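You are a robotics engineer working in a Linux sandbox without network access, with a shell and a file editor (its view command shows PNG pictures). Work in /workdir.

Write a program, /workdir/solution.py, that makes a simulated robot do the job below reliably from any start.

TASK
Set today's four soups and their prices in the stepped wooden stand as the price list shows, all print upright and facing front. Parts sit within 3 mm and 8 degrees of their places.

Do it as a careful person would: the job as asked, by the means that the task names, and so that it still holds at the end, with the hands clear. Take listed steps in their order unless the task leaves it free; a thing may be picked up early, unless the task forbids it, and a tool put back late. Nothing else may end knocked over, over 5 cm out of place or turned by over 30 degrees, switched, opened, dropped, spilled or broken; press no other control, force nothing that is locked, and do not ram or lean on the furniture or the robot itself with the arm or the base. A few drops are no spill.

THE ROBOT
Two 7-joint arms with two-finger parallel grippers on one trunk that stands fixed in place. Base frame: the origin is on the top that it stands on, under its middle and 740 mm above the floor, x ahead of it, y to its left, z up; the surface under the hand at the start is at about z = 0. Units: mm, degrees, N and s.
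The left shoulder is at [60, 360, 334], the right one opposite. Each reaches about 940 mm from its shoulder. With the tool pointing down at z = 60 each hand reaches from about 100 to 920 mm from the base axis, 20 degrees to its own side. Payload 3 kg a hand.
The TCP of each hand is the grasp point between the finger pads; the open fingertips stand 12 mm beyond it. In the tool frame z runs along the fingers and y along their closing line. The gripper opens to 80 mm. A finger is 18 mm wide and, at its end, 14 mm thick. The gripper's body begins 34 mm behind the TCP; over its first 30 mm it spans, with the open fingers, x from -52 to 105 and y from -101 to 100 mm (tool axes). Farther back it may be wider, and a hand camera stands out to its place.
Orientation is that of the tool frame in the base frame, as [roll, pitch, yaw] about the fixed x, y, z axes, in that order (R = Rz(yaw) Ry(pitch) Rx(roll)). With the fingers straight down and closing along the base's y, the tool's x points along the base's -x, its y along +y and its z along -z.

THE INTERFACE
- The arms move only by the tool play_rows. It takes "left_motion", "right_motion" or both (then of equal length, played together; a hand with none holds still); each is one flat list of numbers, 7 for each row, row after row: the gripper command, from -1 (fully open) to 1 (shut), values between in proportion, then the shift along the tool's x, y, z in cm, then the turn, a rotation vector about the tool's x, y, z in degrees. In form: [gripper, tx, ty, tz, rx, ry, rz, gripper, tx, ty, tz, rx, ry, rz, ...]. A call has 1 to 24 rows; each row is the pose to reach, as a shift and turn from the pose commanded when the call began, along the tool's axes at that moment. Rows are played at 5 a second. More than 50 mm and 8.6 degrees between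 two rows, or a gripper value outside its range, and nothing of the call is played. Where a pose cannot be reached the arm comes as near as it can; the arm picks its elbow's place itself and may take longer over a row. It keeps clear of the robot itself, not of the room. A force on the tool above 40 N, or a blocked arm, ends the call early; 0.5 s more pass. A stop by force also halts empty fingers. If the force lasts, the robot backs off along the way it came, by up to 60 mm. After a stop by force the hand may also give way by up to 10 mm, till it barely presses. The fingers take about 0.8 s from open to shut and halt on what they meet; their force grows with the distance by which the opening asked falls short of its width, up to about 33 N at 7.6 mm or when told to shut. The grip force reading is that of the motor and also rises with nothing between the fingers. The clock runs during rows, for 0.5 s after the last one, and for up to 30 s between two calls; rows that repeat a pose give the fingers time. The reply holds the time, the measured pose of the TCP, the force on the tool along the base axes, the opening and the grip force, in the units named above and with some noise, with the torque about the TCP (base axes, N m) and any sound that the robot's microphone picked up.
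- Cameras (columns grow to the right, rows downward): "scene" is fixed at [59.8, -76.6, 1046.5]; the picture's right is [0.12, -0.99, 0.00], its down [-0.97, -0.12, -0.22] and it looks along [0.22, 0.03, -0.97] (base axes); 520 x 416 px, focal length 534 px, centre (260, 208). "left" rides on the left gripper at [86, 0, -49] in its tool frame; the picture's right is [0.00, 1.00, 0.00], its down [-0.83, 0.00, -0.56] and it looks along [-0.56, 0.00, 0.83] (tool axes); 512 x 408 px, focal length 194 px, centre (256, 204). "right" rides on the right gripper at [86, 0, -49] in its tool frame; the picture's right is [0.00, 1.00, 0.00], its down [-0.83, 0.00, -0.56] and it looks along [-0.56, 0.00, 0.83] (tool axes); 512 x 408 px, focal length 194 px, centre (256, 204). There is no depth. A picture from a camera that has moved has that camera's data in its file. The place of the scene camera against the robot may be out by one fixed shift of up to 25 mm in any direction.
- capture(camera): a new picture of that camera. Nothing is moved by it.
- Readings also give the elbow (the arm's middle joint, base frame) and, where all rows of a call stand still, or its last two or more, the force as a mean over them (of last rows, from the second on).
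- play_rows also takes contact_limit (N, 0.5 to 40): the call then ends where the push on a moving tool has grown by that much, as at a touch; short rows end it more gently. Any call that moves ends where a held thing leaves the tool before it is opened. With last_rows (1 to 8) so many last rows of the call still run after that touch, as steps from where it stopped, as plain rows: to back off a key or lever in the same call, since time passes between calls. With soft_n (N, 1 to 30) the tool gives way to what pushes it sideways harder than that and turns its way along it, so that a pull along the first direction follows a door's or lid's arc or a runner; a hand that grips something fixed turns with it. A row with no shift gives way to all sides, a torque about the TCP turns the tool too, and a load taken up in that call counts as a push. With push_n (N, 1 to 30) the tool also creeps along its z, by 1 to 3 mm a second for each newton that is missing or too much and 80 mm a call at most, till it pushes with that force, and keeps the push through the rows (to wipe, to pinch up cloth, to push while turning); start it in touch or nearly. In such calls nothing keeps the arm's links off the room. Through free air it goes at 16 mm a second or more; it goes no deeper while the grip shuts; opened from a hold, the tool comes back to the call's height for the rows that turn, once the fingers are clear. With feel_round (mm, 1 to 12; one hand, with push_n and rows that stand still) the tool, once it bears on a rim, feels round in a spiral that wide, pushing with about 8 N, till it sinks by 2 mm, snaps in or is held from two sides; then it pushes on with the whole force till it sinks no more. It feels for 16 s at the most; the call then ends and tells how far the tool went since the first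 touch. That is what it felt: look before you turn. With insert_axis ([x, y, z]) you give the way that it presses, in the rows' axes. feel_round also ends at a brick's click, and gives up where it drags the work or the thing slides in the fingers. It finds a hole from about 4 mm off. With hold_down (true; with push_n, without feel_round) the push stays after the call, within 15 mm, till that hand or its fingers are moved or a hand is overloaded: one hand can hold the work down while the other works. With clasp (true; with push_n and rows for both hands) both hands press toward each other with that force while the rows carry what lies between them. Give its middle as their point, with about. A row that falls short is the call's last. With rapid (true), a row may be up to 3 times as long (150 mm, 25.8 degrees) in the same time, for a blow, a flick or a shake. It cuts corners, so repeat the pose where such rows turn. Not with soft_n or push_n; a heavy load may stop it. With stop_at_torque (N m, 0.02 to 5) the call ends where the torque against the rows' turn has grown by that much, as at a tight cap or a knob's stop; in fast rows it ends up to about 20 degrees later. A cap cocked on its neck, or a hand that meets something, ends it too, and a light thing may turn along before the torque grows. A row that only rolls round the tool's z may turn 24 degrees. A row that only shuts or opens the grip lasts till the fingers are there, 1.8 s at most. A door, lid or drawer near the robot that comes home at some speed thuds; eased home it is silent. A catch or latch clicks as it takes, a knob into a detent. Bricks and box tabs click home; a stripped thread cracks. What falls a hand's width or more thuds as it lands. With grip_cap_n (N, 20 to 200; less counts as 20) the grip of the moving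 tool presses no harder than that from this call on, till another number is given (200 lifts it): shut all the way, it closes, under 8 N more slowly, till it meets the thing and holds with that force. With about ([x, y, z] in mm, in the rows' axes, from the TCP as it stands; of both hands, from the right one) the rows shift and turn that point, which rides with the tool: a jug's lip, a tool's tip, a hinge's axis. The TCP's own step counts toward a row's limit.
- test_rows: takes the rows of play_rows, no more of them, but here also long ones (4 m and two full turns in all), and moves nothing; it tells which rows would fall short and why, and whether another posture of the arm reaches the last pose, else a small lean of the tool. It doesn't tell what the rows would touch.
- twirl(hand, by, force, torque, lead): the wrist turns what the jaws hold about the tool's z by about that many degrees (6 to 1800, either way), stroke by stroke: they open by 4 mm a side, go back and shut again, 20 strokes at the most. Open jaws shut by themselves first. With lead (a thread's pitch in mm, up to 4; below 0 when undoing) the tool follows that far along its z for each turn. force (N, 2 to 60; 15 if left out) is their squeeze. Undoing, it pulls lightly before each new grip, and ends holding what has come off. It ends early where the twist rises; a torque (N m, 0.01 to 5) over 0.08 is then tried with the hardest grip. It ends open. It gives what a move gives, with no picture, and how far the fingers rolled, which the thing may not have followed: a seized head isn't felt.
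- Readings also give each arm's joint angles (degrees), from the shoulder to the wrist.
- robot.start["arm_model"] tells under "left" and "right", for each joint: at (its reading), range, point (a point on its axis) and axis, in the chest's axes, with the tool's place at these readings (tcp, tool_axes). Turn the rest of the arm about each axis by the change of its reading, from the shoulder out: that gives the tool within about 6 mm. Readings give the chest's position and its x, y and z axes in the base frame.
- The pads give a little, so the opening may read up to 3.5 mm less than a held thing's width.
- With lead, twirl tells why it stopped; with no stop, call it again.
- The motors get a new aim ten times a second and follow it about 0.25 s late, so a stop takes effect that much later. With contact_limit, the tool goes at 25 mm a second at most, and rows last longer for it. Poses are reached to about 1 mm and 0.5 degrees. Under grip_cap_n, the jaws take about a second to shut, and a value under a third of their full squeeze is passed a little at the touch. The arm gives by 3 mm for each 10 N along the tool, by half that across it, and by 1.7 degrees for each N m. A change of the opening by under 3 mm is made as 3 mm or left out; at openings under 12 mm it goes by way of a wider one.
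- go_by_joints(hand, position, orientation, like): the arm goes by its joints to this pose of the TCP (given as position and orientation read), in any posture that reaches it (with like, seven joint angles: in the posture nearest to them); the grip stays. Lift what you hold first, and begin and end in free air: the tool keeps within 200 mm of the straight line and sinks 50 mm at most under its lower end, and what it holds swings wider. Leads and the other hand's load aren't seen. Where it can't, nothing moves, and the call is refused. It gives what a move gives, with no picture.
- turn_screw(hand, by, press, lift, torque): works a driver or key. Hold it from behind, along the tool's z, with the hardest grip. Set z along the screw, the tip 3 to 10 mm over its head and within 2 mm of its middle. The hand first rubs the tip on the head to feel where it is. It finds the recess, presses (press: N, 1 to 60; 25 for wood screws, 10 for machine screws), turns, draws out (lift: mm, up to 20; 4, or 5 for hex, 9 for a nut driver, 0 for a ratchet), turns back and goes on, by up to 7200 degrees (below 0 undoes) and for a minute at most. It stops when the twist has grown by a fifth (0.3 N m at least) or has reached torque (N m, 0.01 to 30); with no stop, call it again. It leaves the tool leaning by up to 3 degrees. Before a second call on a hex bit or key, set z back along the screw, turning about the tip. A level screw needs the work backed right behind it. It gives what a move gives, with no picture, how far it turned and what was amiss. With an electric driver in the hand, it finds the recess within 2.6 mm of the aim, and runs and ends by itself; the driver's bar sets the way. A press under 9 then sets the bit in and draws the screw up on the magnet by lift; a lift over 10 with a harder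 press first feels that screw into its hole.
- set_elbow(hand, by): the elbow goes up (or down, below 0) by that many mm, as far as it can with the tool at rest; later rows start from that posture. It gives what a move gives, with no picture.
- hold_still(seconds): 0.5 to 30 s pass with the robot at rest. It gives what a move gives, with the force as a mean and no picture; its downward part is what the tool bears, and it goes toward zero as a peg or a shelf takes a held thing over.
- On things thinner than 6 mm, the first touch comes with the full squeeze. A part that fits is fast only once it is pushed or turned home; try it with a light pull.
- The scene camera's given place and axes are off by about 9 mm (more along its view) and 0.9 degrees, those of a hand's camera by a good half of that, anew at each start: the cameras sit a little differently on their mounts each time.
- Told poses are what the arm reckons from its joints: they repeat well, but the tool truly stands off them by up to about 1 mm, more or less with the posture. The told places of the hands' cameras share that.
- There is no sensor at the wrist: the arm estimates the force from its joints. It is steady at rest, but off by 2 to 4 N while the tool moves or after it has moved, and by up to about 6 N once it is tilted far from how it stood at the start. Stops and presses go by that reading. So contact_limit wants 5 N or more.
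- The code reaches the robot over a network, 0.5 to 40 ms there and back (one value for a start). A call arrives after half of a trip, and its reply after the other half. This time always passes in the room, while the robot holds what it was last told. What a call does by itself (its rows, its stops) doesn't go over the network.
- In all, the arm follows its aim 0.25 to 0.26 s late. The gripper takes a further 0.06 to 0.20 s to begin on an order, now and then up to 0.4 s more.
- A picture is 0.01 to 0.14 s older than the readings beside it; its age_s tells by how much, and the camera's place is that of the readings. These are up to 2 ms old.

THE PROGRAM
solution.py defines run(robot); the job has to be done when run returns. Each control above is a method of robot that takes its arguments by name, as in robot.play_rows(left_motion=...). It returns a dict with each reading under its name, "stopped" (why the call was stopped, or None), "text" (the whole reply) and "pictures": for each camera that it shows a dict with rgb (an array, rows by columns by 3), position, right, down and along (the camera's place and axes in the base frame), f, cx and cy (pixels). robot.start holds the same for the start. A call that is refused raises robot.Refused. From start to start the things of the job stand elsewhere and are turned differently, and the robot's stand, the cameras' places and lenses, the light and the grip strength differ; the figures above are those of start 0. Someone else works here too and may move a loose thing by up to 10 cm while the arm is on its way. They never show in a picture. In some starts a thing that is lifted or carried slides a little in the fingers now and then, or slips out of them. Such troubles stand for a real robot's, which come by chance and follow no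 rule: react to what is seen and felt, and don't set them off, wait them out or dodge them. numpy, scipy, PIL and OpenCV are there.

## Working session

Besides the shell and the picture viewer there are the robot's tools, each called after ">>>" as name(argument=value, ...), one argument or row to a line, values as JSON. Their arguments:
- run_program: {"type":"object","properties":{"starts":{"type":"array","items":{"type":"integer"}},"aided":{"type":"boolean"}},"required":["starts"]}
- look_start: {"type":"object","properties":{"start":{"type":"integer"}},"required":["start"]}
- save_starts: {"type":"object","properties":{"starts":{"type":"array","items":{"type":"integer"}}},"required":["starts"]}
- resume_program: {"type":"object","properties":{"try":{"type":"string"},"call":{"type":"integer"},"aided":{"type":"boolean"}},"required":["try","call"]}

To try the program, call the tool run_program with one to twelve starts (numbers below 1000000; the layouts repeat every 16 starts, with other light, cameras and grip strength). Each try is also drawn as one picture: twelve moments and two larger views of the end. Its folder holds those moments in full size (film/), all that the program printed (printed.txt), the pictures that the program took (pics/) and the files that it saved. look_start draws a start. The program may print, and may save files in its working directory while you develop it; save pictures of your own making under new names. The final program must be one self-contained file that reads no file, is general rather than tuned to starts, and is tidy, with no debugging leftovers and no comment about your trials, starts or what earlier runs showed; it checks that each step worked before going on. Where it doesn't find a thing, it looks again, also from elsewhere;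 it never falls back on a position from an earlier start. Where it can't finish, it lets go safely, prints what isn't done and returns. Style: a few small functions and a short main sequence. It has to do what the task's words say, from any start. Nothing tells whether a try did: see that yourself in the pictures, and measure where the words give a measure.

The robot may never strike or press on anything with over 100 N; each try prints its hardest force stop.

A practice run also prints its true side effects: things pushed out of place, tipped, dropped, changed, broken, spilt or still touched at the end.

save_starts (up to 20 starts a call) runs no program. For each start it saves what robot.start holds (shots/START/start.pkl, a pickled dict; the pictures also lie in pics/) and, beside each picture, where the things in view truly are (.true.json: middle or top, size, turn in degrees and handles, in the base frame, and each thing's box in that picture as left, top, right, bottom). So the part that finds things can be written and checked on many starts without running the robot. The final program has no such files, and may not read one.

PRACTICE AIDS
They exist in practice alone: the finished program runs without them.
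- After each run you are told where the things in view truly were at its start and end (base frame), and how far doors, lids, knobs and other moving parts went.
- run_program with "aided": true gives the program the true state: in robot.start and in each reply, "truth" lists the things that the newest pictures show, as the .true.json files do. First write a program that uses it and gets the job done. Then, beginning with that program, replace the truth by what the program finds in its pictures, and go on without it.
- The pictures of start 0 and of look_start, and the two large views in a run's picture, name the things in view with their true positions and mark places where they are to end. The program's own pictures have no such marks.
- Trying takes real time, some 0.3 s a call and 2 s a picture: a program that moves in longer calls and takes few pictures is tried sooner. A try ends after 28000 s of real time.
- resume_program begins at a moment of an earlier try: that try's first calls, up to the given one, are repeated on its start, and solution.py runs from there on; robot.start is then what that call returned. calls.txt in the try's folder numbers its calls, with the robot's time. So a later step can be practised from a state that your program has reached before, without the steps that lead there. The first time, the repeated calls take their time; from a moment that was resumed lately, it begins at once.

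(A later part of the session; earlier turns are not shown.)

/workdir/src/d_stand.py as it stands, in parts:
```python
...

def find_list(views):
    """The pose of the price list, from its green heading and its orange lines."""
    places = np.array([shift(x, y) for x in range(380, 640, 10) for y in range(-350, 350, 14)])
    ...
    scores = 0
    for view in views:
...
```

```bash
cd /workdir && python - <<'EOF'
s=open('src/d_stand.py').read()
i=s.index('def find_list')
s=s[:i]+'''def find_list(views):
    """The rough pose of the price list, from the colours of its heading, its lines and its margins."""
    places = np.array([shift(x, y) for x in range(380, 640, 8) for y in range(-350, 350, 10)])
    boards = (places[:, None] @ turn(2, np.arange(-110, -69, 4)) @ turn(0, LIST_LEAN)).reshape(-1, 4, 4)
    marks = [(2.6, 20, [(x, 278, 0) for x in (-190, -165, -140, 140, 165, 190)]),
             (-20, -1.5, [(x, y + 10, 0) for x in (-192, -14, 10, 100, 191) for y in LINE_Y]),
             (-1, 0.6, [(x, y, 0) for x in (-170, -100, -35, 72, 168) for y in LINE_Y[::3] + (20, 245)])]
    scores = np.prod([sum(view.sample(blur((view.green > low) & (view.green < high), 2), view.project(apply(boards, spots)))
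                          for view in views).mean(1) for low, high, spots in marks], 0)
    return boards[scores.argmax()] if scores.max() > 0.02 else None
'''
open('src/d_stand.py','w').write(s)
EOF
cat > src/e_parts.py <<'EOF'


# ------------------------------------------------------------------ the bars and blocks

FRONT, BACK, TOP, BOTTOM = range(4)
FACE_TURNS = np.array([turn(0, 90), turn(2, 180) @ turn(0, 90), turn(0, 0), turn(0, 180),
                       turn(2, 90) @ turn(0, 90), turn(2, -90) @ turn(0, 90)])
UPRIGHT, FLAT, ON_END = turn(0, 0), turn(0, -90), turn(1, 90)


class Part:
    """A name bar or a number block."""

    def __init__(self, half, where):
        self.half, self.pose, self.bar = half, where, half[0] > 30
        self.sizes = np.abs(half @ FACE_TURNS[:, :3, :3]).round(3)
        self.faces = np.array([face @ shift(z=size[2]) for face, size in zip(FACE_TURNS, self.sizes)])
        self.edges = [np.concatenate([rectangle((-x, x), (-y, y), 0, 4)]) for x, y, _ in self.sizes]
        self.edges = [np.stack([apply(face, edges[:, 0]), edges[:, 1] @ face[:3, :3].T], 1)
                      for face, edges in zip(self.faces, self.edges)]

    @property
    def box(self):
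        return self.pose, self.half

    def corners(self, face, inset=0.0):
        x, y = self.sizes[face, :2] - inset
        return apply(self.pose @ self.faces[face], [(-x, -y, 0), (x, -y, 0), (x, y, 0), (-x, y, 0)])

    def model(self, screens):
        """The part's edges for fit(): its outline, and the rim of the face that the light falls on."""
        def model(view, where):
            eye, lit, found = apply(inverse(where), view.camera[:3, 3]), (FACE_TURNS[:, :3, 2] @ where[2, :3]).argmax(), []
            for face, edges in enumerate(self.edges):
                if apply(inverse(self.faces[face]), eye)[2] > 0:
                    outward = np.cross(edges[:, 1], FACE_TURNS[face, :3, 2])
                    crease = ((eye - edges[:, 0]) * outward).sum(1) > 0
                    bright = (crease | self.bar) & (face == lit)
                    seen = view.sees(apply(where, edges[:, 0]), screens)
                    found += [(edges[seen & bright], edges[seen & ~bright & ~crease])]
            if not found:
                return []
            rim, outer = map(np.concatenate, zip(*found))
            return [(view.grey, rim, 0.03), (-np.abs(view.green), outer, 0.1) if self.bar else (-view.grey, outer, 0.06)]
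        return model

    def settle(self, views, screens, reaches=(4, 3, 2)):
        """Fit the pose of a part that rests on the table; gives the share of its edges that agree."""
        level = np.abs(self.pose[2, :3])
        self.pose, share = fit(self.pose, np.r_[6 * (1 - level), 15 * level], views, self.model(screens), reaches)
        return share


def resting(spot, half, attitude):
    """The pose of a part that rests in this attitude on a level spot."""
    return spot @ shift(z=np.abs(attitude[2, :3]) @ half) @ attitude
EOF
cd dev; cat > t12.py <<'EOF'
from ld import *
ims=[]
for s in range(16,24):
    d,arms,V,T=cached(s); O=[v for v in V if v.tag in('over','stand')]; t0=time.time()
    B=find_list([v for v in V if v.tag=='over']+[v for v in V if v.tag=='list'][:1])
    B2,sb=fit(B,[20,10,20,2,5,3],[v for v in V if v.tag=='list'],list_model,[8,5,3,2])
    bare=np.max([v.chart(v.table,z) for v in O for z in (3,13)],0)
    occ=np.clip((0.9-bare)/0.5,0,1); out=[]
    for half,step in((BAR,4),(BLOCK,15)):
        for spot,sc in find_rectangles(occ,half[:2]+1,step,0.35):
            p=Part(half,resting(spot,half,UPRIGHT)); W=sorted(O,key=lambda v:norm(v.camera[:3,3]-spot[:3,3]))
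            W=[v for v in W if v.sees(p.pose[None,:3,3],stand_boxes(T))[0]][:5]
            sh=p.settle(W,stand_boxes(T)); out.append((p,sc,sh))
            if sh>.5: occ[covered([p.box],4)]=0
    print(s,xyy(B),xyy(B2),round(sb,2),round(time.time()-t0,1))
    tr=[t for t in d['truth'][1:]]; E=[];oth=[]
    for p,sc,sh in out:
        t=min(tr,key=lambda t:norm(p.pose[:3,3]-t['centre']))
        if norm(p.pose[:3,3]-t['centre'])<10 and p.bar==('bar' in t['name']): E.append([*(p.pose[:2,3]-t['centre'][:2]),(xyy(p.pose)[3]-t['yaw']+90)%180-90,sc,sh])
        else: oth.append(f"{'BAR' if p.bar else 'b'}({p.pose[0,3]:.0f},{p.pose[1,3]:.0f}) {sc:.2f} {sh:.2f}")
    E=np.array(E); print('  ',len(E),'of',len(tr),'maxerr',np.abs(E[:,:3]).max(0),'min score/share',E[:,3:].min(0),np.median(E[:,3:],0)); print('  ',oth)
EOF
python t12.py
```

```text
16 [ 572.  270.    0. -106.] [ 565.89  239.31   -8.97 -106.13] 0.11 10.6
   15 of 15 maxerr [ 4.86  6.51 69.84] min score/share [0.56 0.55] [0.92 0.86]
   ['BAR(335,205) 0.86 0.98', 'BAR(149,208) 0.77 0.99', 'BAR(626,-448) 0.55 0.22', 'BAR(-38,-791) 0.54 0.16', 'BAR(736,-794) 0.54 0.00', 'BAR(-38,792) 0.54 0.00', 'BAR(736,792) 0.54 0.00', 'BAR(793,-738) 0.53 0.17', 'BAR(-92,736) 0.53 0.00', 'BAR(790,736) 0.53 0.00', 'BAR(-93,-734) 0.53 0.00', 'BAR(673,384) 0.51 0.49', 'BAR(605,139) 0.51 0.43', 'BAR(602,-276) 0.51 0.42', 'BAR(704,-419) 0.50 0.22', 'BAR(549,-214) 0.50 0.51', 'BAR(551,83) 0.50 0.62', 'BAR(384,40) 0.48 0.00', 'BAR(326,90) 0.48 0.00', 'BAR(8,285) 0.48 0.36', 'BAR(334,-96) 0.47 0.00', 'BAR(7,-286) 0.47 0.40', 'BAR(-80,8) 0.47 0.17', 'BAR(576,-407) 0.46 0.41', 'BAR(-80,145) 0.46 0.28', 'BAR(637,-686) 0.46 0.27', 'BAR(39,-791) 0.46 0.15', 'BAR(110,-793) 0.46 0.13', 'BAR(177,-795) 0.46 0.08', 'BAR(250,-794) 0.46 0.00', 'BAR(320,-788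) 0.46 0.18', 'BAR(396,-800) 0.46 0.12', 'BAR(466,-795) 0.46 0.15', 'BAR(538,-794) 0.46 0.00', 'BAR(610,-793) 0.46 0.25', 'BAR(34,792) 0.46 0.00', 'BAR(106,792) 0.46 0.00', 'BAR(178,792) 0.46 0.00', 'BAR(250,792) 0.46 0.00', 'BAR(322,792) 0.46 0.00', 'BAR(394,792) 0.46 0.00', 'BAR(466,792) 0.46 0.00', 'BAR(538,792) 0.46 0.00', 'BAR(610,792) 0.46 0.00', 'BAR(142,80) 0.46 0.00', 'BAR(388,-38) 0.46 0.00', 'BAR(97,312) 0.45 0.23', 'BAR(-80,-141) 0.45 0.29', 'BAR(238,553) 0.45 0.29', 'BAR(436,552) 0.45 0.30', 'BAR(147,553) 0.45 0.26', 'BAR(-89,-63) 0.45 0.09', 'BAR(796,240) 0.44 0.17', 'BAR(795,371) 0.44 0.12', 'BAR(537,552) 0.44 0.25', 'BAR(-81,-662) 0.44 0.15', 'BAR(794,-666) 0.44 0.25', 'BAR(794,-594) 0.44 0.21', 'BAR(-80,-591) 0.44 0.26', 'BAR(794,-522) 0.44 0.15', 'BAR(-84,-515) 0.44 0.32', 'BAR(794,-455) 0.44 0.20', 'BAR(-89,-443) 0.44 0.36', 'BAR(785,-376) 0.44 0.15', 'BAR(-86,-361) 0.44 0.21', 'BAR(785,-300) 0.44 0.22', 'BAR(-96,-291) 0.44 0.22', 'BAR(784,-240) 0.44 0.20', 'BAR(781,-163) 0.44 0.27', 'BAR(782,-89) 0.44 0.25', 'BAR(784,-15) 0.44 0.36', 'BAR(781,50) 0.44 0.33', 'BAR(789,124) 0.44 0.28', 'BAR(-80,216) 0.44 0.26', 'BAR(-81,289) 0.44 0.18', 'BAR(-82,365) 0.44 0.12', 'BAR(-92,438) 0.44 0.00', 'BAR(781,439) 0.44 0.27', 'BAR(-79,512) 0.44 0.19', 'BAR(795,511) 0.44 0.30', 'BAR(-88,583) 0.44 0.07', 'BAR(793,586) 0.44 0.12', 'BAR(790,658) 0.44 0.00', 'BAR(-92,660) 0.44 0.00', 'BAR(551,-26) 0.44 0.46', 'BAR(326,553) 0.44 0.27', 'BAR(59,552) 0.44 0.32', 'BAR(92,-309) 0.44 0.25', 'BAR(606,553) 0.43 0.24', 'BAR(550,-127) 0.43 0.40', 'BAR(671,-287) 0.43 0.33', 'BAR(-38,552) 0.42 0.24', 'BAR(136,-106) 0.42 0.00', 'BAR(636,235) 0.42 0.29', 'BAR(753,-514) 0.41 0.34', 'BAR(96,408) 0.41 0.00', 'BAR(177,-686) 0.41 0.27', 'BAR(753,-443) 0.41 0.23', 'BAR(215,-285) 0.41 0.32',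 'BAR(18,440) 0.41 0.00', 'BAR(-80,-223) 0.40 0.27', 'BAR(632,-366) 0.40 0.34', 'BAR(11,-681) 0.39 0.27', 'BAR(80,26) 0.39 0.00', 'BAR(670,139) 0.39 0.38', 'BAR(753,-591) 0.39 0.40', 'BAR(-38,-446) 0.39 0.00', 'BAR(753,268) 0.39 0.31', 'BAR(626,288) 0.38 0.22', 'BAR(106,-686) 0.38 0.32', 'BAR(693,-593) 0.38 0.26', 'BAR(671,287) 0.38 0.25', 'BAR(-81,-108) 0.38 0.30', 'BAR(220,-102) 0.37 0.00', 'BAR(561,-686) 0.37 0.27', 'BAR(-47,-17) 0.37 0.11', 'BAR(384,-685) 0.37 0.20', 'BAR(746,464) 0.36 0.47', 'BAR(689,244) 0.36 0.21', 'BAR(317,-685) 0.36 0.19', 'BAR(738,-686) 0.36 0.19', 'BAR(468,-686) 0.35 0.17', 'BAR(351,-410) 0.35 0.24', 'b(291,-321) 0.93 0.87', 'b(417,-239) 0.93 0.79', 'b(87,-215) 0.91 0.91', 'b(346,-431) 0.90 0.84', 'b(575,-436) 0.75 0.17', 'b(-90,-794) 0.61 0.00', 'b(788,-794) 0.61 0.00', 'b(-90,792) 0.61 0.00', 'b(788,792) 0.61 0.00', 'b(710,-452) 0.60 0.21', 'b(681,331) 0.60 0.43', 'b(608,-563) 0.60 0.41', 'b(668,451) 0.60 0.30', 'b(693,-570) 0.58 0.21', 'b(683,231) 0.58 0.17', 'b(579,138) 0.58 0.14', 'b(579,-271) 0.57 0.18', 'b(633,301) 0.57 0.19', 'b(623,240) 0.57 0.11', 'b(555,2) 0.56 0.25', 'b(376,92) 0.56 0.00', 'b(88,74) 0.55 0.00', 'b(551,-133) 0.55 0.18', 'b(384,-94) 0.54 0.00', 'b(712,-383) 0.52 0.29', 'b(689,281) 0.51 0.12', 'b(-91,88) 0.50 0.07', 'b(628,-532) 0.50 0.27', 'b(661,-512) 0.49 0.45', 'b(655,-603) 0.49 0.38', 'b(575,-367) 0.48 0.42', 'b(576,-395) 0.48 0.32', 'b(69,271) 0.48 0.10', 'b(66,-273) 0.47 0.20', 'b(-86,180) 0.47 0.00', 'b(683,-590) 0.46 0.30', 'b(-83,-220) 0.46 0.06', 'b(-78,-197) 0.46 0.14', 'b(-78,-181) 0.46 0.10', 'b(-87,167) 0.46 0.07', 'b(-86,123) 0.46 0.09', 'b(-76,-250) 0.46 0.04', 'b(60,449) 0.45 0.21', 'b(-88,145) 0.45 0.07', 'b(-87,191) 0.45 0.04', 'b(-80,-97) 0.45 0.05', 'b(615,-447) 0.45 0.24', 'b(-77,-161) 0.45 0.04',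 'b(-87,-261) 0.45 0.07', 'b(-78,-119) 0.44 0.00', 'b(-77,-136) 0.44 0.05', 'b(-86,264) 0.44 0.00', 'b(-86,246) 0.44 0.00', 'b(-85,-66) 0.44 0.05', 'b(-86,228) 0.44 0.00', 'b(-20,34) 0.43 0.22', 'b(84,-100) 0.43 0.00', 'b(674,386) 0.43 0.27', 'b(-84,49) 0.43 0.13', 'b(668,-447) 0.42 0.21', 'b(566,212) 0.42 0.10', 'b(-3,-42) 0.41 0.39', 'b(681,-523) 0.41 0.52', 'b(122,350) 0.41 0.00', 'b(709,-432) 0.41 0.23', 'b(676,368) 0.40 0.34', 'b(105,316) 0.40 0.04', 'b(589,-683) 0.40 0.16', 'b(473,263) 0.40 0.12', 'b(288,88) 0.40 0.00', 'b(672,417) 0.39 0.55', 'b(714,136) 0.39 0.25', 'b(705,-541) 0.39 0.25', 'b(100,410) 0.39 0.00', 'b(-67,-792) 0.39 0.12', 'b(-40,-794) 0.39 0.11', 'b(-16,-791) 0.39 0.21', 'b(-6,-791) 0.39 0.18', 'b(26,-791) 0.39 0.08', 'b(35,-791) 0.39 0.08', 'b(63,-791) 0.39 0.15', 'b(86,-794) 0.39 0.12', 'b(108,-794) 0.39 0.00', 'b(132,-793) 0.39 0.12', 'b(155,-795) 0.39 0.16', 'b(174,-794) 0.39 0.00', 'b(196,-794) 0.39 0.00', 'b(218,-794) 0.39 0.00', 'b(240,-794) 0.39 0.00', 'b(262,-794) 0.39 0.00', 'b(284,-794) 0.39 0.00', 'b(306,-794) 0.39 0.00', 'b(329,-794) 0.39 0.19', 'b(355,-796) 0.39 0.34', 'b(377,-793) 0.39 0.14', 'b(394,-794) 0.39 0.00', 'b(416,-794) 0.39 0.00', 'b(438,-794) 0.39 0.00', 'b(461,-794) 0.39 0.00', 'b(487,-795) 0.39 0.02', 'b(506,-793) 0.39 0.03', 'b(526,-794) 0.39 0.00', 'b(548,-794) 0.39 0.00', 'b(570,-794) 0.39 0.00', 'b(597,-800) 0.39 0.23', 'b(616,-795) 0.39 0.08', 'b(636,-794) 0.39 0.00', 'b(658,-794) 0.39 0.00', 'b(680,-794) 0.39 0.00', 'b(702,-794) 0.39 0.00', 'b(724,-794) 0.39 0.00', 'b(746,-794) 0.39 0.00', 'b(-68,792) 0.39 0.00', 'b(-46,792) 0.39 0.00', 'b(-24,792) 0.39 0.00', 'b(-2,792) 0.39 0.00', 'b(20,792) 0.39 0.00', 'b(42,792) 0.39 0.00', 'b(64,792) 0.39 0.00', 'b(86,792) 0.39 0.00', 'b(108,792) 0.39 0.00', 'b(130,792) 0.39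 0.00', 'b(152,792) 0.39 0.00', 'b(174,792) 0.39 0.00', 'b(196,792) 0.39 0.00', 'b(218,792) 0.39 0.00', 'b(240,792) 0.39 0.00', 'b(262,792) 0.39 0.00', 'b(284,792) 0.39 0.00', 'b(306,792) 0.39 0.00', 'b(328,792) 0.39 0.00', 'b(350,792) 0.39 0.00', 'b(372,792) 0.39 0.00', 'b(394,792) 0.39 0.00', 'b(416,792) 0.39 0.00', 'b(438,792) 0.39 0.00', 'b(460,792) 0.39 0.00', 'b(482,792) 0.39 0.00', 'b(504,792) 0.39 0.00', 'b(526,792) 0.39 0.00', 'b(548,792) 0.39 0.00', 'b(570,792) 0.39 0.00', 'b(592,792) 0.39 0.00', 'b(614,792) 0.39 0.00', 'b(636,792) 0.39 0.00', 'b(658,792) 0.39 0.00', 'b(680,792) 0.39 0.00', 'b(702,792) 0.39 0.00', 'b(724,792) 0.39 0.00', 'b(746,792) 0.39 0.00', 'b(6,-450) 0.39 0.00', 'b(633,-682) 0.39 0.14', 'b(748,-561) 0.39 0.09', 'b(728,-682) 0.39 0.41', 'b(-80,-48) 0.39 0.12', 'b(-85,284) 0.38 0.09', 'b(116,382) 0.38 0.00', 'b(745,-609) 0.38 0.27', 'b(569,-202) 0.38 0.34', 'b(-86,482) 0.38 0.00', 'b(662,-682) 0.38 0.16', 'b(384,550) 0.38 0.00', 'b(690,-683) 0.38 0.14', 'b(-24,550) 0.38 0.00', 'b(672,401) 0.38 0.44', 'b(104,-314) 0.38 0.00', 'b(659,234) 0.38 0.20', 'b(125,-358) 0.38 0.05', 'b(-83,-484) 0.38 0.19', 'b(98,547) 0.37 0.04', 'b(48,552) 0.37 0.09', 'b(524,550) 0.37 0.00', 'b(392,-76) 0.37 0.00', 'b(494,550) 0.37 0.00', 'b(650,306) 0.37 0.18', 'b(606,-683) 0.37 0.19', 'b(556,542) 0.37 0.05', 'b(406,550) 0.37 0.00', 'b(-12,438) 0.37 0.00', 'b(316,90) 0.37 0.00', 'b(640,-450) 0.37 0.23', 'b(436,550) 0.37 0.00', 'b(673,141) 0.37 0.41', 'b(350,548) 0.37 0.02', 'b(-94,-724) 0.37 0.00', 'b(-94,-760) 0.37 0.00', 'b(21,287) 0.37 0.16', 'b(648,-284) 0.37 0.31', 'b(752,-431) 0.37 0.26', 'b(557,-58) 0.37 0.15', 'b(362,-96) 0.37 0.00', 'b(616,-278) 0.37 0.21', 'b(178,84) 0.37 0.00', 'b(462,541) 0.37 0.05', 'b(541,-39) 0.37 0.12', 'b(231,-682) 0.37 0.18', 'b(240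,551) 0.37 0.05', 'b(-86,500) 0.37 0.00', 'b(-16,-448) 0.37 0.00', 'b(709,-411) 0.37 0.20', 'b(638,236) 0.37 0.18', 'b(795,290) 0.37 0.11', 'b(794,322) 0.37 0.10', 'b(185,548) 0.37 0.04', 'b(290,551) 0.37 0.05', 'b(-93,35) 0.37 0.12', 'b(-92,0) 0.37 0.07', 'b(-94,-702) 0.37 0.00', 'b(792,-776) 0.37 0.00', 'b(792,-754) 0.37 0.00', 'b(790,-729) 0.37 0.58', 'b(786,-715) 0.37 0.29', 'b(794,-687) 0.37 0.16', 'b(-94,-680) 0.37 0.00', 'b(794,-662) 0.37 0.20', 'b(-94,-658) 0.37 0.00', 'b(794,-646) 0.37 0.18', 'b(-94,-636) 0.37 0.00', 'b(794,-624) 0.37 0.30', 'b(-94,-614) 0.37 0.00', 'b(794,-598) 0.37 0.14', 'b(-94,-592) 0.37 0.00', 'b(794,-572) 0.37 0.20', 'b(-94,-570) 0.37 0.00', 'b(794,-556) 0.37 0.12', 'b(-94,-548) 0.37 0.00', 'b(794,-537) 0.37 0.10', 'b(-94,-520) 0.37 0.07', 'b(795,-501) 0.37 0.14', 'b(-89,-504) 0.37 0.17', 'b(794,-493) 0.37 0.22', 'b(794,-467) 0.37 0.18', 'b(-90,-460) 0.37 0.10', 'b(794,-446) 0.37 0.17', 'b(-98,-439) 0.37 0.10', 'b(794,-431) 0.37 0.21', 'b(-95,-416) 0.37 0.12', 'b(794,-404) 0.37 0.14', 'b(-91,-395) 0.37 0.11', 'b(793,-381) 0.37 0.26', 'b(-89,-368) 0.37 0.17', 'b(799,-360) 0.37 0.21', 'b(-87,-343) 0.37 0.20', 'b(803,-344) 0.37 0.31', 'b(-96,-330) 0.37 0.18', 'b(799,-324) 0.37 0.40', 'b(-96,-303) 0.37 0.18', 'b(796,-290) 0.37 0.41', 'b(797,-269) 0.37 0.30', 'b(571,-253) 0.37 0.34', 'b(800,-248) 0.37 0.42', 'b(568,-231) 0.37 0.34', 'b(796,-235) 0.37 0.27', 'b(807,-209) 0.37 0.39', 'b(799,-186) 0.37 0.32', 'b(570,-182) 0.37 0.38', 'b(796,-165) 0.37 0.38', 'b(793,-136) 0.37 0.15', 'b(786,-112) 0.37 0.41', 'b(786,-91) 0.37 0.43', 'b(805,-74) 0.37 0.12', 'b(808,-48) 0.37 0.21', 'b(-97,-32) 0.37 0.05', 'b(786,-27) 0.37 0.45', 'b(792,-5) 0.37 0.31', 'b(792,20) 0.37 0.47', 'b(573,38) 0.37 0.25', 'b(797,33) 0.37 0.49', 'b(574,61) 0.37 0.29', 'b(791,54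) 0.37 0.50', 'b(575,81) 0.37 0.32', 'b(789,79) 0.37 0.45', 'b(575,103) 0.37 0.19', 'b(791,108) 0.37 0.45', 'b(790,131) 0.37 0.33', 'b(792,148) 0.37 0.24', 'b(792,164) 0.37 0.12', 'b(795,199) 0.37 0.24', 'b(795,211) 0.37 0.24', 'b(794,236) 0.37 0.20', 'b(794,253) 0.37 0.26', 'b(-93,299) 0.37 0.08', 'b(-98,323) 0.37 0.15', 'b(794,348) 0.37 0.10', 'b(-92,342) 0.37 0.21', 'b(795,358) 0.37 0.10', 'b(-100,364) 0.37 0.16', 'b(795,385) 0.37 0.06', 'b(-88,394) 0.37 0.00', 'b(795,408) 0.37 0.06', 'b(-94,410) 0.37 0.00', 'b(795,423) 0.37 0.15', 'b(-94,432) 0.37 0.00', 'b(792,452) 0.37 0.00', 'b(-94,456) 0.37 0.13', 'b(791,475) 0.37 0.04', 'b(794,494) 0.37 0.05', 'b(-94,518) 0.37 0.00', 'b(787,524) 0.37 0.12', 'b(-94,540) 0.37 0.00', 'b(797,535) 0.37 0.14', 'b(-94,562) 0.37 0.00', 'b(787,567) 0.37 0.16', 'b(-94,584) 0.37 0.00', 'b(793,584) 0.37 0.07', 'b(-94,606) 0.37 0.00', 'b(793,605) 0.37 0.12', 'b(-94,628) 0.37 0.00', 'b(792,628) 0.37 0.00', 'b(-94,650) 0.37 0.00', 'b(792,650) 0.37 0.00', 'b(-94,672) 0.37 0.00', 'b(792,672) 0.37 0.00', 'b(-94,694) 0.37 0.00', 'b(792,694) 0.37 0.00', 'b(-94,716) 0.37 0.00', 'b(792,716) 0.37 0.00', 'b(-94,738) 0.37 0.00', 'b(792,738) 0.37 0.00', 'b(-94,760) 0.37 0.00', 'b(792,760) 0.37 0.00', 'b(-41,290) 0.37 0.13', 'b(552,-79) 0.37 0.07', 'b(749,-636) 0.37 0.00', 'b(218,551) 0.37 0.05', 'b(538,234) 0.37 0.28', 'b(508,252) 0.36 0.31', 'b(316,551) 0.36 0.05', 'b(-6,289) 0.36 0.11', 'b(743,-473) 0.36 0.18', 'b(628,543) 0.36 0.12', 'b(749,-545) 0.36 0.15', 'b(352,92) 0.36 0.00', 'b(268,551) 0.36 0.04', 'b(620,273) 0.36 0.13', 'b(148,549) 0.36 0.05', 'b(704,-292) 0.36 0.25', 'b(21,-35) 0.36 0.37', 'b(2,551) 0.36 0.00', 'b(745,-355) 0.36 0.34', 'b(679,-287) 0.36 0.24', 'b(660,542) 0.36 0.00', 'b(595,-447) 0.36 0.33', 'b(579,543) 0.36 0.04', 'b(682,260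) 0.36 0.17', 'b(11,41) 0.36 0.15', 'b(156,82) 0.36 0.00', 'b(655,142) 0.36 0.49', 'b(20,-288) 0.36 0.25', 'b(554,-110) 0.36 0.11', 'b(126,548) 0.36 0.04', 'b(37,30) 0.35 0.06', 'b(743,278) 0.35 0.09', 'b(74,10) 0.35 0.00', 'b(743,237) 0.35 0.14', 'b(-88,68) 0.35 0.16', 'b(70,551) 0.35 0.05', 'b(748,-379) 0.35 0.21', 'b(388,8) 0.35 0.00', 'b(382,74) 0.35 0.00', 'b(606,542) 0.35 0.05', 'b(24,546) 0.35 0.00', 'b(58,-446) 0.35 0.00']
17 [524. -20.   0. -94.] [523.24 -25.5   -0.52 -90.63] 0.74 9.6
   15 of 15 maxerr [ 4.84  6.91 84.52] min score/share [0.69 0.47] [0.85 0.75]
   ['BAR(335,205) 0.85 0.96', 'BAR(625,-446) 0.58 0.13', 'BAR(-92,736) 0.54 0.00', 'BAR(-38,-797) 0.54 0.05', 'BAR(-38,792) 0.54 0.00', 'BAR(736,792) 0.54 0.00', 'BAR(736,-794) 0.54 0.00', 'BAR(-92,-738) 0.53 0.00', 'BAR(791,-738) 0.53 0.16', 'BAR(790,736) 0.53 0.00', 'BAR(306,-210) 0.52 0.00', 'BAR(538,122) 0.51 0.41', 'BAR(264,-30) 0.51 0.00', 'BAR(-84,-48) 0.50 0.29', 'BAR(593,175) 0.49 0.35', 'BAR(671,384) 0.48 0.74', 'BAR(11,-281) 0.47 0.36', 'BAR(707,-429) 0.47 0.16', 'BAR(632,-366) 0.47 0.34', 'BAR(11,283) 0.47 0.42', 'BAR(-78,106) 0.47 0.23', 'BAR(575,-398) 0.46 0.36', 'BAR(306,34) 0.46 0.00', 'BAR(648,-794) 0.46 0.00', 'BAR(30,-798) 0.46 0.05', 'BAR(106,-795) 0.46 0.07', 'BAR(178,-794) 0.46 0.08', 'BAR(250,-794) 0.46 0.00', 'BAR(322,-794) 0.46 0.00', 'BAR(394,-794) 0.46 0.00', 'BAR(468,-796) 0.46 0.19', 'BAR(539,-791) 0.46 0.26', 'BAR(34,792) 0.46 0.00', 'BAR(106,792) 0.46 0.00', 'BAR(178,792) 0.46 0.00', 'BAR(250,792) 0.46 0.00', 'BAR(322,792) 0.46 0.00', 'BAR(394,792) 0.46 0.00', 'BAR(466,792) 0.46 0.00', 'BAR(538,792) 0.46 0.00', 'BAR(610,792) 0.46 0.00', 'BAR(368,-250) 0.46 0.00', 'BAR(-77,516) 0.45 0.18', 'BAR(802,-232) 0.45 0.40', 'BAR(384,52) 0.45 0.00', 'BAR(412,552) 0.45 0.26', 'BAR(798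,-387) 0.45 0.11', 'BAR(590,-238) 0.45 0.08', 'BAR(494,550) 0.45 0.27', 'BAR(263,552) 0.45 0.28', 'BAR(37,551) 0.45 0.25', 'BAR(536,-26) 0.45 0.23', 'BAR(187,552) 0.44 0.26', 'BAR(577,551) 0.44 0.25', 'BAR(796,215) 0.44 0.19', 'BAR(785,72) 0.44 0.25', 'BAR(436,-687) 0.44 0.26', 'BAR(-92,-120) 0.44 0.00', 'BAR(-92,-666) 0.44 0.00', 'BAR(792,-670) 0.44 0.24', 'BAR(792,-594) 0.44 0.24', 'BAR(-92,-592) 0.44 0.00', 'BAR(792,-521) 0.44 0.15', 'BAR(-78,-520) 0.44 0.31', 'BAR(-92,-444) 0.44 0.00', 'BAR(-92,-370) 0.44 0.00', 'BAR(-85,-296) 0.44 0.16', 'BAR(-79,-234) 0.44 0.27', 'BAR(804,-146) 0.44 0.30', 'BAR(799,-82) 0.44 0.18', 'BAR(792,-8) 0.44 0.14', 'BAR(-78,171) 0.44 0.26', 'BAR(-78,251) 0.44 0.23', 'BAR(793,290) 0.44 0.13', 'BAR(-79,326) 0.44 0.14', 'BAR(793,360) 0.44 0.15', 'BAR(-86,402) 0.44 0.26', 'BAR(790,432) 0.44 0.00', 'BAR(790,504) 0.44 0.00', 'BAR(790,576) 0.44 0.00', 'BAR(790,648) 0.44 0.00', 'BAR(103,405) 0.44 0.32', 'BAR(585,-687) 0.44 0.33', 'BAR(288,-134) 0.44 0.00', 'BAR(510,-687) 0.44 0.27', 'BAR(-92,654) 0.44 0.00', 'BAR(92,-410) 0.44 0.00', 'BAR(537,52) 0.44 0.38', 'BAR(108,552) 0.44 0.27', 'BAR(661,171) 0.44 0.31', 'BAR(656,-687) 0.43 0.26', 'BAR(97,312) 0.43 0.34', 'BAR(452,12) 0.43 0.00', 'BAR(665,-240) 0.42 0.11', 'BAR(365,-686) 0.42 0.28', 'BAR(-53,-14) 0.42 0.24', 'BAR(651,232) 0.41 0.21', 'BAR(393,-471) 0.41 0.22', 'BAR(802,-301) 0.41 0.21', 'BAR(97,-310) 0.41 0.22', 'BAR(478,-453) 0.41 0.26', 'BAR(14,-444) 0.41 0.00', 'BAR(11,-678) 0.41 0.27', 'BAR(618,263) 0.41 0.13', 'BAR(669,287) 0.41 0.23', 'BAR(664,454) 0.40 0.00', 'BAR(-38,551) 0.40 0.19', 'BAR(16,438) 0.40 0.00', 'BAR(-78,-107) 0.40 0.49', 'BAR(147,-686) 0.40 0.26', 'BAR(-77,81) 0.40 0.23', 'BAR(746,-481) 0.40 0.24', 'BAR(750,-588) 0.40 0.27', 'BAR(533,-102) 0.40 0.26', 'BAR(744,-400) 0.40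 0.18', 'BAR(-78,-188) 0.39 0.28', 'BAR(446,-238) 0.38 0.00', 'BAR(293,-686) 0.38 0.25', 'BAR(747,264) 0.38 0.18', 'BAR(-77,25) 0.38 0.22', 'BAR(-49,14) 0.37 0.22', 'BAR(687,-542) 0.37 0.15', 'BAR(221,-686) 0.37 0.24', 'BAR(644,552) 0.36 0.24', 'BAR(-78,203) 0.36 0.32', 'BAR(-78,-585) 0.36 0.47', 'b(91,-138) 0.90 0.55', 'b(149,84) 0.87 0.76', 'b(346,-430) 0.85 0.86', 'b(59,-78) 0.81 0.75', 'b(290,-320) 0.80 0.77', 'b(570,-436) 0.72 0.06', 'b(653,-603) 0.64 0.24', 'b(608,-562) 0.63 0.29', 'b(685,331) 0.62 0.32', 'b(695,-571) 0.61 0.11', 'b(-90,-794) 0.61 0.00', 'b(788,-794) 0.61 0.00', 'b(-90,792) 0.61 0.00', 'b(788,792) 0.61 0.00', 'b(627,-530) 0.60 0.21', 'b(662,458) 0.58 0.00', 'b(679,222) 0.57 0.12', 'b(677,-517) 0.57 0.16', 'b(320,-260) 0.56 0.00', 'b(627,310) 0.56 0.11', 'b(540,176) 0.56 0.08', 'b(582,-359) 0.55 0.11', 'b(254,20) 0.55 0.00', 'b(708,-449) 0.54 0.20', 'b(651,-519) 0.54 0.19', 'b(611,240) 0.54 0.18', 'b(690,296) 0.54 0.00', 'b(690,-581) 0.53 0.16', 'b(-89,3) 0.53 0.13', 'b(709,-380) 0.51 0.17', 'b(432,62) 0.51 0.00', 'b(726,-276) 0.50 0.16', 'b(591,-440) 0.49 0.12', 'b(64,276) 0.48 0.07', 'b(687,-557) 0.47 0.27', 'b(674,-598) 0.47 0.11', 'b(60,448) 0.46 0.16', 'b(576,-393) 0.46 0.20', 'b(64,-273) 0.46 0.08', 'b(666,500) 0.45 0.00', 'b(-14,36) 0.44 0.17', 'b(60,-444) 0.44 0.00', 'b(-88,52) 0.43 0.06', 'b(-84,123) 0.43 0.04', 'b(-86,186) 0.42 0.00', 'b(-86,168) 0.42 0.00', 'b(-86,144) 0.42 0.00', 'b(673,-455) 0.42 0.13', 'b(3,-37) 0.40 0.22', 'b(-94,566) 0.40 0.00', 'b(448,-240) 0.40 0.00', 'b(125,376) 0.40 0.04', 'b(8,-448) 0.40 0.00', 'b(-94,618) 0.40 0.00', 'b(707,178) 0.39 0.20', 'b(698,-794) 0.39 0.00', 'b(791,-273) 0.39 0.15', 'b(124,352) 0.39 0.00', 'b(634,-586) 0.39 0.16', 'b(744,-794) 0.39 0.00', 'b(114,-395) 0.39 0.08', 'b(-68,-794) 0.39 0.00',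 'b(-46,-794) 0.39 0.00', 'b(-24,-794) 0.39 0.00', 'b(-2,-794) 0.39 0.00', 'b(20,-794) 0.39 0.00', 'b(42,-794) 0.39 0.00', 'b(61,-796) 0.39 0.11', 'b(86,-794) 0.39 0.00', 'b(108,-794) 0.39 0.00', 'b(130,-794) 0.39 0.09', 'b(153,-794) 0.39 0.11', 'b(174,-794) 0.39 0.00', 'b(196,-794) 0.39 0.00', 'b(218,-794) 0.39 0.00', 'b(240,-794) 0.39 0.00', 'b(262,-794) 0.39 0.00', 'b(284,-794) 0.39 0.00', 'b(306,-794) 0.39 0.00', 'b(328,-794) 0.39 0.00', 'b(350,-794) 0.39 0.00', 'b(372,-794) 0.39 0.00', 'b(394,-794) 0.39 0.00', 'b(416,-794) 0.39 0.00', 'b(438,-794) 0.39 0.00', 'b(460,-794) 0.39 0.00', 'b(482,-795) 0.39 0.00', 'b(509,-798) 0.39 0.02', 'b(527,-801) 0.39 0.12', 'b(554,-799) 0.39 0.11', 'b(576,-798) 0.39 0.07', 'b(600,-798) 0.39 0.20', 'b(614,-794) 0.39 0.00', 'b(636,-794) 0.39 0.00', 'b(658,-794) 0.39 0.00', 'b(766,-794) 0.39 0.00', 'b(-68,792) 0.39 0.00', 'b(-46,792) 0.39 0.00', 'b(-24,792) 0.39 0.00', 'b(-2,792) 0.39 0.00', 'b(20,792) 0.39 0.00', 'b(42,792) 0.39 0.00', 'b(64,792) 0.39 0.00', 'b(86,792) 0.39 0.00', 'b(108,792) 0.39 0.00', 'b(130,792) 0.39 0.00', 'b(152,792) 0.39 0.00', 'b(174,792) 0.39 0.00', 'b(196,792) 0.39 0.00', 'b(218,792) 0.39 0.00', 'b(240,792) 0.39 0.00', 'b(262,792) 0.39 0.00', 'b(284,792) 0.39 0.00', 'b(306,792) 0.39 0.00', 'b(328,792) 0.39 0.00', 'b(350,792) 0.39 0.00', 'b(372,792) 0.39 0.00', 'b(394,792) 0.39 0.00', 'b(416,792) 0.39 0.00', 'b(438,792) 0.39 0.00', 'b(460,792) 0.39 0.00', 'b(482,792) 0.39 0.00', 'b(504,792) 0.39 0.00', 'b(526,792) 0.39 0.00', 'b(548,792) 0.39 0.00', 'b(570,792) 0.39 0.00', 'b(592,792) 0.39 0.00', 'b(614,792) 0.39 0.00', 'b(636,792) 0.39 0.00', 'b(658,792) 0.39 0.00', 'b(680,792) 0.39 0.00', 'b(702,792) 0.39 0.00', 'b(724,792) 0.39 0.00', 'b(746,792) 0.39 0.00', 'b(-94,678) 0.39 0.00', 'b(667,-683) 0.39 0.14',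 'b(124,-364) 0.39 0.00', 'b(568,-408) 0.39 0.21', 'b(-97,79) 0.39 0.13', 'b(-10,436) 0.39 0.00', 'b(108,309) 0.39 0.04', 'b(722,-794) 0.39 0.00', 'b(540,-232) 0.39 0.20', 'b(273,544) 0.39 0.05', 'b(704,-683) 0.38 0.23', 'b(798,-344) 0.38 0.15', 'b(-86,204) 0.38 0.00', 'b(354,550) 0.38 0.00', 'b(690,396) 0.38 0.00', 'b(-73,95) 0.38 0.06', 'b(-94,700) 0.38 0.00', 'b(310,548) 0.38 0.03', 'b(-86,108) 0.38 0.00', 'b(702,-419) 0.38 0.13', 'b(104,-312) 0.38 0.00', 'b(100,410) 0.38 0.00', 'b(659,314) 0.38 0.23', 'b(380,550) 0.38 0.00', 'b(692,270) 0.38 0.10', 'b(653,-240) 0.37 0.28', 'b(42,549) 0.37 0.12', 'b(-10,550) 0.37 0.00', 'b(532,123) 0.37 0.11', 'b(20,550) 0.37 0.00', 'b(647,231) 0.37 0.10', 'b(534,-33) 0.37 0.06', 'b(726,340) 0.37 0.12', 'b(591,-235) 0.37 0.31', 'b(234,549) 0.37 0.02', 'b(476,-236) 0.37 0.00', 'b(540,-683) 0.37 0.12', 'b(614,275) 0.37 0.14', 'b(618,-241) 0.37 0.20', 'b(662,171) 0.37 0.26', 'b(120,-338) 0.37 0.00', 'b(30,29) 0.37 0.21', 'b(420,-681) 0.37 0.16', 'b(116,330) 0.37 0.00', 'b(-94,722) 0.37 0.00', 'b(532,87) 0.37 0.11', 'b(548,550) 0.37 0.00', 'b(531,8) 0.37 0.09', 'b(-14,-448) 0.37 0.00', 'b(531,57) 0.37 0.10', 'b(795,130) 0.37 0.21', 'b(673,-245) 0.37 0.23', 'b(449,-683) 0.37 0.13', 'b(472,550) 0.37 0.00', 'b(399,-681) 0.37 0.15', 'b(797,164) 0.37 0.23', 'b(418,550) 0.37 0.00', 'b(515,-683) 0.37 0.13', 'b(188,549) 0.37 0.03', 'b(539,-62) 0.37 0.15', 'b(596,-682) 0.37 0.17', 'b(514,550) 0.37 0.00', 'b(-94,-70) 0.37 0.00', 'b(-84,-37) 0.37 0.14', 'b(-94,544) 0.37 0.00', 'b(-94,-776) 0.37 0.00', 'b(792,-776) 0.37 0.00', 'b(-94,-754) 0.37 0.00', 'b(789,-757) 0.37 0.36', 'b(-94,-732) 0.37 0.00', 'b(793,-729) 0.37 0.28', 'b(-94,-710) 0.37 0.00', 'b(785,-718) 0.37 0.21', 'b(-94,-688) 0.37 0.00', 'b(792,-688) 0.37 0.12', 'b(-94,-666) 0.37 0.00', 'b(792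,-666) 0.37 0.12', 'b(-94,-644) 0.37 0.00', 'b(792,-644) 0.37 0.12', 'b(-94,-622) 0.37 0.00', 'b(792,-623) 0.37 0.16', 'b(-94,-600) 0.37 0.00', 'b(792,-600) 0.37 0.12', 'b(-94,-578) 0.37 0.00', 'b(792,-570) 0.37 0.25', 'b(-94,-556) 0.37 0.00', 'b(792,-567) 0.37 0.17', 'b(-88,-537) 0.37 0.00', 'b(792,-534) 0.37 0.06', 'b(-91,-507) 0.37 0.03', 'b(793,-508) 0.37 0.11', 'b(-94,-490) 0.37 0.00', 'b(791,-494) 0.37 0.17', 'b(-94,-468) 0.37 0.00', 'b(792,-465) 0.37 0.15', 'b(-94,-446) 0.37 0.00', 'b(792,-448) 0.37 0.13', 'b(-94,-424) 0.37 0.00', 'b(792,-424) 0.37 0.16', 'b(-94,-402) 0.37 0.00', 'b(792,-400) 0.37 0.18', 'b(-94,-380) 0.37 0.00', 'b(794,-376) 0.37 0.18', 'b(-104,-355) 0.37 0.20', 'b(-95,-340) 0.37 0.36', 'b(-97,-313) 0.37 0.31', 'b(-92,-293) 0.37 0.15', 'b(-94,-270) 0.37 0.00', 'b(791,-261) 0.37 0.27', 'b(-94,-248) 0.37 0.00', 'b(788,-227) 0.37 0.26', 'b(-94,-226) 0.37 0.00', 'b(788,-202) 0.37 0.30', 'b(-103,-204) 0.37 0.06', 'b(786,-180) 0.37 0.39', 'b(-94,-184) 0.37 0.12', 'b(788,-164) 0.37 0.20', 'b(-103,-160) 0.37 0.12', 'b(795,-139) 0.37 0.18', 'b(-94,-138) 0.37 0.00', 'b(789,-117) 0.37 0.17', 'b(-94,-116) 0.37 0.00', 'b(799,-106) 0.37 0.16', 'b(-94,-94) 0.37 0.00', 'b(791,-81) 0.37 0.27', 'b(799,-58) 0.37 0.17', 'b(789,-31) 0.37 0.12', 'b(-90,-7) 0.37 0.27', 'b(792,-9) 0.37 0.20', 'b(796,6) 0.37 0.15', 'b(796,34) 0.37 0.24', 'b(795,51) 0.37 0.31', 'b(796,71) 0.37 0.30', 'b(793,93) 0.37 0.31', 'b(793,186) 0.37 0.28', 'b(793,217) 0.37 0.21', 'b(-94,222) 0.37 0.00', 'b(794,235) 0.37 0.16', 'b(-94,244) 0.37 0.00', 'b(795,258) 0.37 0.18', 'b(-94,266) 0.37 0.00', 'b(793,279) 0.37 0.15', 'b(-89,292) 0.37 0.11', 'b(793,294) 0.37 0.21', 'b(-96,309) 0.37 0.14', 'b(792,321) 0.37 0.23', 'b(-92,331) 0.37 0.12', 'b(793,345) 0.37 0.25', 'b(682,350) 0.37 0.12', 'b(-92,346) 0.37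 0.18', 'b(793,366) 0.37 0.12', 'b(-91,382) 0.37 0.00', 'b(793,388) 0.37 0.09', 'b(-94,398) 0.37 0.00', 'b(792,418) 0.37 0.00', 'b(690,418) 0.37 0.00', 'b(-94,420) 0.37 0.00', 'b(792,432) 0.37 0.00', 'b(-94,442) 0.37 0.00', 'b(792,454) 0.37 0.00', 'b(-96,456) 0.37 0.00', 'b(792,476) 0.37 0.00', 'b(-94,486) 0.37 0.00', 'b(792,498) 0.37 0.00', 'b(-94,508) 0.37 0.00', 'b(792,520) 0.37 0.00', 'b(792,542) 0.37 0.00', 'b(792,564) 0.37 0.00', 'b(792,586) 0.37 0.00', 'b(792,608) 0.37 0.00', 'b(792,630) 0.37 0.00', 'b(792,652) 0.37 0.00', 'b(792,674) 0.37 0.00', 'b(792,696) 0.37 0.00', 'b(792,718) 0.37 0.00', 'b(792,740) 0.37 0.00', 'b(-94,744) 0.37 0.00', 'b(792,762) 0.37 0.00', 'b(-94,766) 0.37 0.00', 'b(5,38) 0.37 0.18', 'b(637,173) 0.37 0.23', 'b(566,-235) 0.37 0.08', 'b(638,545) 0.37 0.11', 'b(606,-359) 0.36 0.21', 'b(104,548) 0.36 0.06', 'b(531,24) 0.36 0.08', 'b(258,-6) 0.36 0.00', 'b(533,-85) 0.36 0.02', 'b(606,545) 0.36 0.06', 'b(306,-214) 0.36 0.00', 'b(80,549) 0.36 0.08', 'b(440,550) 0.36 0.00', 'b(140,549) 0.36 0.06', 'b(484,-683) 0.36 0.12', 'b(645,-452) 0.36 0.08', 'b(17,286) 0.36 0.17', 'b(212,550) 0.36 0.03', 'b(17,-285) 0.36 0.18', 'b(296,-170) 0.36 0.00', 'b(621,-451) 0.36 0.13', 'b(312,-240) 0.36 0.00', 'b(692,240) 0.36 0.12', 'b(572,-683) 0.36 0.15', 'b(-9,-37) 0.36 0.21', 'b(582,550) 0.36 0.00', 'b(533,151) 0.36 0.11', 'b(266,-42) 0.36 0.00', 'b(702,-244) 0.36 0.19', 'b(-74,494) 0.36 0.00', 'b(332,550) 0.36 0.05', 'b(286,-128) 0.36 0.00', 'b(-32,-291) 0.36 0.12', 'b(-2,-278) 0.36 0.10', 'b(745,274) 0.36 0.17', 'b(378,-681) 0.36 0.16', 'b(634,-683) 0.36 0.12', 'b(740,-451) 0.36 0.26', 'b(739,-635) 0.36 0.11', 'b(162,548) 0.36 0.05', 'b(274,-76) 0.35 0.00', 'b(747,-500) 0.35 0.13', 'b(39,-273) 0.35 0.10', 'b(529,-114) 0.35 0.15', 'b(-73,-160) 0.35 0.05', 'b(628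,-365) 0.35 0.20', 'b(599,175) 0.35 0.26', 'b(668,540) 0.35 0.00', 'b(48,-675) 0.35 0.08', 'b(682,372) 0.35 0.13', 'b(-74,516) 0.35 0.00']
< truncated lines 7-24 >
... 'b(102,-312) 0.38 0.00', 'b(290,-483) 0.38 0.19', 'b(-10,438) 0.38 0.00', 'b(670,-85) 0.38 0.21', 'b(340,-38) 0.38 0.00', 'b(569,-78) 0.38 0.33', 'b(37,17) 0.38 0.11', 'b(563,218) 0.38 0.32', 'b(475,-483) 0.37 0.16', 'b(376,-38) 0.37 0.00', 'b(560,-483) 0.37 0.14', 'b(640,435) 0.37 0.14', 'b(623,-85) 0.37 0.22', 'b(422,-483) 0.37 0.16', 'b(613,462) 0.37 0.18', 'b(118,334) 0.37 0.00', 'b(690,464) 0.37 0.16', 'b(-36,746) 0.37 0.00', 'b(261,-483) 0.37 0.17', 'b(-4,746) 0.37 0.00', 'b(316,-38) 0.37 0.00', 'b(-23,281) 0.37 0.07', 'b(647,-83) 0.37 0.24', 'b(124,748) 0.37 0.00', 'b(430,234) 0.37 0.00', 'b(542,26) 0.37 0.12', 'b(218,0) 0.37 0.00', 'b(540,89) 0.37 0.19', 'b(492,-483) 0.37 0.16', 'b(716,-483) 0.37 0.31', 'b(160,748) 0.37 0.00', 'b(190,-483) 0.37 0.18', 'b(426,26) 0.37 0.00', 'b(656,-483) 0.37 0.20', 'b(430,204) 0.37 0.00', 'b(585,-81) 0.37 0.22', 'b(603,-483) 0.37 0.16', 'b(534,744) 0.37 0.00', 'b(533,-30) 0.37 0.07', 'b(683,-483) 0.37 0.20', 'b(428,122) 0.37 0.00', 'b(630,-483) 0.37 0.14', 'b(233,-483) 0.37 0.20', 'b(535,-5) 0.37 0.10', 'b(640,-249) 0.37 0.12', 'b(238,212) 0.37 0.00', 'b(94,748) 0.37 0.00', 'b(196,748) 0.37 0.00', 'b(788,309) 0.37 0.44', 'b(788,325) 0.37 0.43', 'b(538,66) 0.37 0.09', 'b(424,2) 0.37 0.00', 'b(-94,-776) 0.37 0.00', 'b(792,-776) 0.37 0.00', 'b(-94,-754) 0.37 0.00', 'b(792,-754) 0.37 0.00', 'b(-94,-732) 0.37 0.00', 'b(793,-731) 0.37 0.00', 'b(-94,-710) 0.37 0.00', 'b(792,-711) 0.37 0.17', 'b(-94,-688) 0.37 0.00', 'b(792,-688) 0.37 0.18', 'b(-94,-666) 0.37 0.00', 'b(792,-665) 0.37 0.18', 'b(-94,-644) 0.37 0.00', 'b(792,-644) 0.37 0.21', 'b(793,-613) 0.37 0.29', 'b(792,-610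) 0.37 0.30', 'b(792,-578) 0.37 0.18', 'b(792,-559) 0.37 0.29', 'b(792,-534) 0.37 0.36', 'b(-94,-532) 0.37 0.00', 'b(794,-507) 0.37 0.19', 'b(-94,-510) 0.37 0.00', 'b(793,-490) 0.37 0.14', 'b(-83,-488) 0.37 0.00', 'b(792,-468) 0.37 0.13', 'b(-94,-466) 0.37 0.00', 'b(792,-447) 0.37 0.19', 'b(-94,-444) 0.37 0.05', 'b(793,-424) 0.37 0.18', 'b(-95,-421) 0.37 0.00', 'b(793,-401) 0.37 0.25', 'b(-100,-402) 0.37 0.10', 'b(793,-381) 0.37 0.12', 'b(-88,-375) 0.37 0.19', 'b(793,-359) 0.37 0.14', 'b(-83,-357) 0.37 0.25', 'b(793,-336) 0.37 0.12', 'b(-97,-340) 0.37 0.12', 'b(793,-314) 0.37 0.15', 'b(-99,-311) 0.37 0.07', 'b(792,-292) 0.37 0.00', 'b(-90,-293) 0.37 0.08', 'b(792,-267) 0.37 0.09', 'b(-94,-268) 0.37 0.00', 'b(791,-255) 0.37 0.12', 'b(-94,-246) 0.37 0.00', 'b(792,-235) 0.37 0.07', 'b(-94,-224) 0.37 0.00', 'b(792,-193) 0.37 0.11', 'b(-94,-202) 0.37 0.00', 'b(792,-190) 0.37 0.14', 'b(-94,-180) 0.37 0.00', 'b(792,-165) 0.37 0.07', 'b(-94,-158) 0.37 0.00', 'b(792,-141) 0.37 0.23', 'b(-94,-136) 0.37 0.00', 'b(794,-120) 0.37 0.22', 'b(792,-95) 0.37 0.17', 'b(792,-67) 0.37 0.17', 'b(792,-56) 0.37 0.17', 'b(792,-35) 0.37 0.25', 'b(796,-6) 0.37 0.14', 'b(796,16) 0.37 0.39', 'b(-89,20) 0.37 0.15', 'b(796,38) 0.37 0.52', 'b(797,58) 0.37 0.29', 'b(793,77) 0.37 0.33', 'b(797,100) 0.37 0.39', 'b(797,119) 0.37 0.24', 'b(797,144) 0.37 0.20', 'b(560,160) 0.37 0.13', 'b(789,176) 0.37 0.14', 'b(790,195) 0.37 0.25', 'b(-94,210) 0.37 0.00', 'b(790,213) 0.37 0.25', 'b(-94,232) 0.37 0.00', 'b(799,234) 0.37 0.31', 'b(562,239) 0.37 0.25', 'b(790,252) 0.37 0.35', 'b(-81,279) 0.37 0.27', 'b(790,272) 0.37 0.31', 'b(-96,306) 0.37 0.15', 'b(-100,315) 0.37 0.11', 'b(-90,339) 0.37 0.17', 'b(791,347) 0.37 0.38', 'b(-104,363) 0.37 0.12', 'b(787,374) 0.37 0.32', 'b(-94,388) 0.37 0.00', 'b(789,395) 0.37 0.27',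 'b(-94,410) 0.37 0.00', 'b(793,422) 0.37 0.24', 'b(-94,432) 0.37 0.00', 'b(784,446) 0.37 0.31', 'b(-94,454) 0.37 0.00', 'b(795,461) 0.37 0.07', 'b(-93,484) 0.37 0.12', 'b(786,499) 0.37 0.14', 'b(-93,502) 0.37 0.07', 'b(793,506) 0.37 0.17', 'b(-94,517) 0.37 0.09', 'b(792,530) 0.37 0.00', 'b(-95,536) 0.37 0.12', 'b(784,561) 0.37 0.17', 'b(-94,564) 0.37 0.00', 'b(794,571) 0.37 0.16', 'b(-94,586) 0.37 0.00', 'b(792,596) 0.37 0.00', 'b(-94,608) 0.37 0.00', 'b(792,618) 0.37 0.00', 'b(-94,630) 0.37 0.00', 'b(792,640) 0.37 0.00', 'b(-94,652) 0.37 0.00', 'b(792,662) 0.37 0.00', 'b(-94,674) 0.37 0.00', 'b(792,684) 0.37 0.00', 'b(-94,696) 0.37 0.00', 'b(792,706) 0.37 0.00', 'b(-94,718) 0.37 0.00', 'b(793,728) 0.37 0.16', 'b(-94,740) 0.37 0.00', 'b(793,750) 0.37 0.12', 'b(-94,762) 0.37 0.00', 'b(793,772) 0.37 0.12', 'b(250,748) 0.37 0.00', 'b(534,-56) 0.37 0.10', 'b(122,-374) 0.37 0.00', 'b(258,-36) 0.37 0.00', 'b(236,190) 0.37 0.00', 'b(538,-483) 0.36 0.14', 'b(20,281) 0.36 0.16', 'b(226,748) 0.36 0.00', 'b(426,70) 0.36 0.00', 'b(424,-20) 0.36 0.00', 'b(274,748) 0.36 0.00', 'b(674,744) 0.36 0.00', 'b(426,48) 0.36 0.00', 'b(64,748) 0.36 0.00', 'b(213,-483) 0.36 0.18', 'b(34,442) 0.36 0.00', 'b(428,182) 0.36 0.00', 'b(581,-483) 0.36 0.12', 'b(602,744) 0.36 0.00', 'b(428,144) 0.36 0.00', 'b(79,424) 0.36 0.10', 'b(28,746) 0.36 0.00', 'b(398,-38) 0.36 0.00', 'b(410,746) 0.36 0.00', 'b(23,-288) 0.36 0.21', 'b(746,-420) 0.36 0.12', 'b(508,744) 0.36 0.00', 'b(-74,216) 0.36 0.00', 'b(426,100) 0.36 0.00', 'b(604,-161) 0.36 0.19', 'b(706,744) 0.36 0.00', 'b(346,746) 0.36 0.00', 'b(236,166) 0.36 0.00', 'b(62,-454) 0.36 0.23', 'b(742,-210) 0.36 0.13', 'b(470,746) 0.36 0.00', 'b(-74,508) 0.36 0.14', 'b(171,-483) 0.36 0.20', 'b(98,408) 0.36 0.00', 'b(626,744) 0.36 0.00', 'b(652,744) 0.36 0.00',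 'b(741,-286) 0.35 0.12', 'b(564,340) 0.35 0.16', 'b(568,744) 0.35 0.00', 'b(744,-390) 0.35 0.09', 'b(743,-366) 0.35 0.12', 'b(722,453) 0.35 0.24', 'b(587,342) 0.35 0.23', 'b(-12,-448) 0.35 0.00', 'b(626,353) 0.35 0.24', 'b(-9,-290) 0.35 0.12']
```

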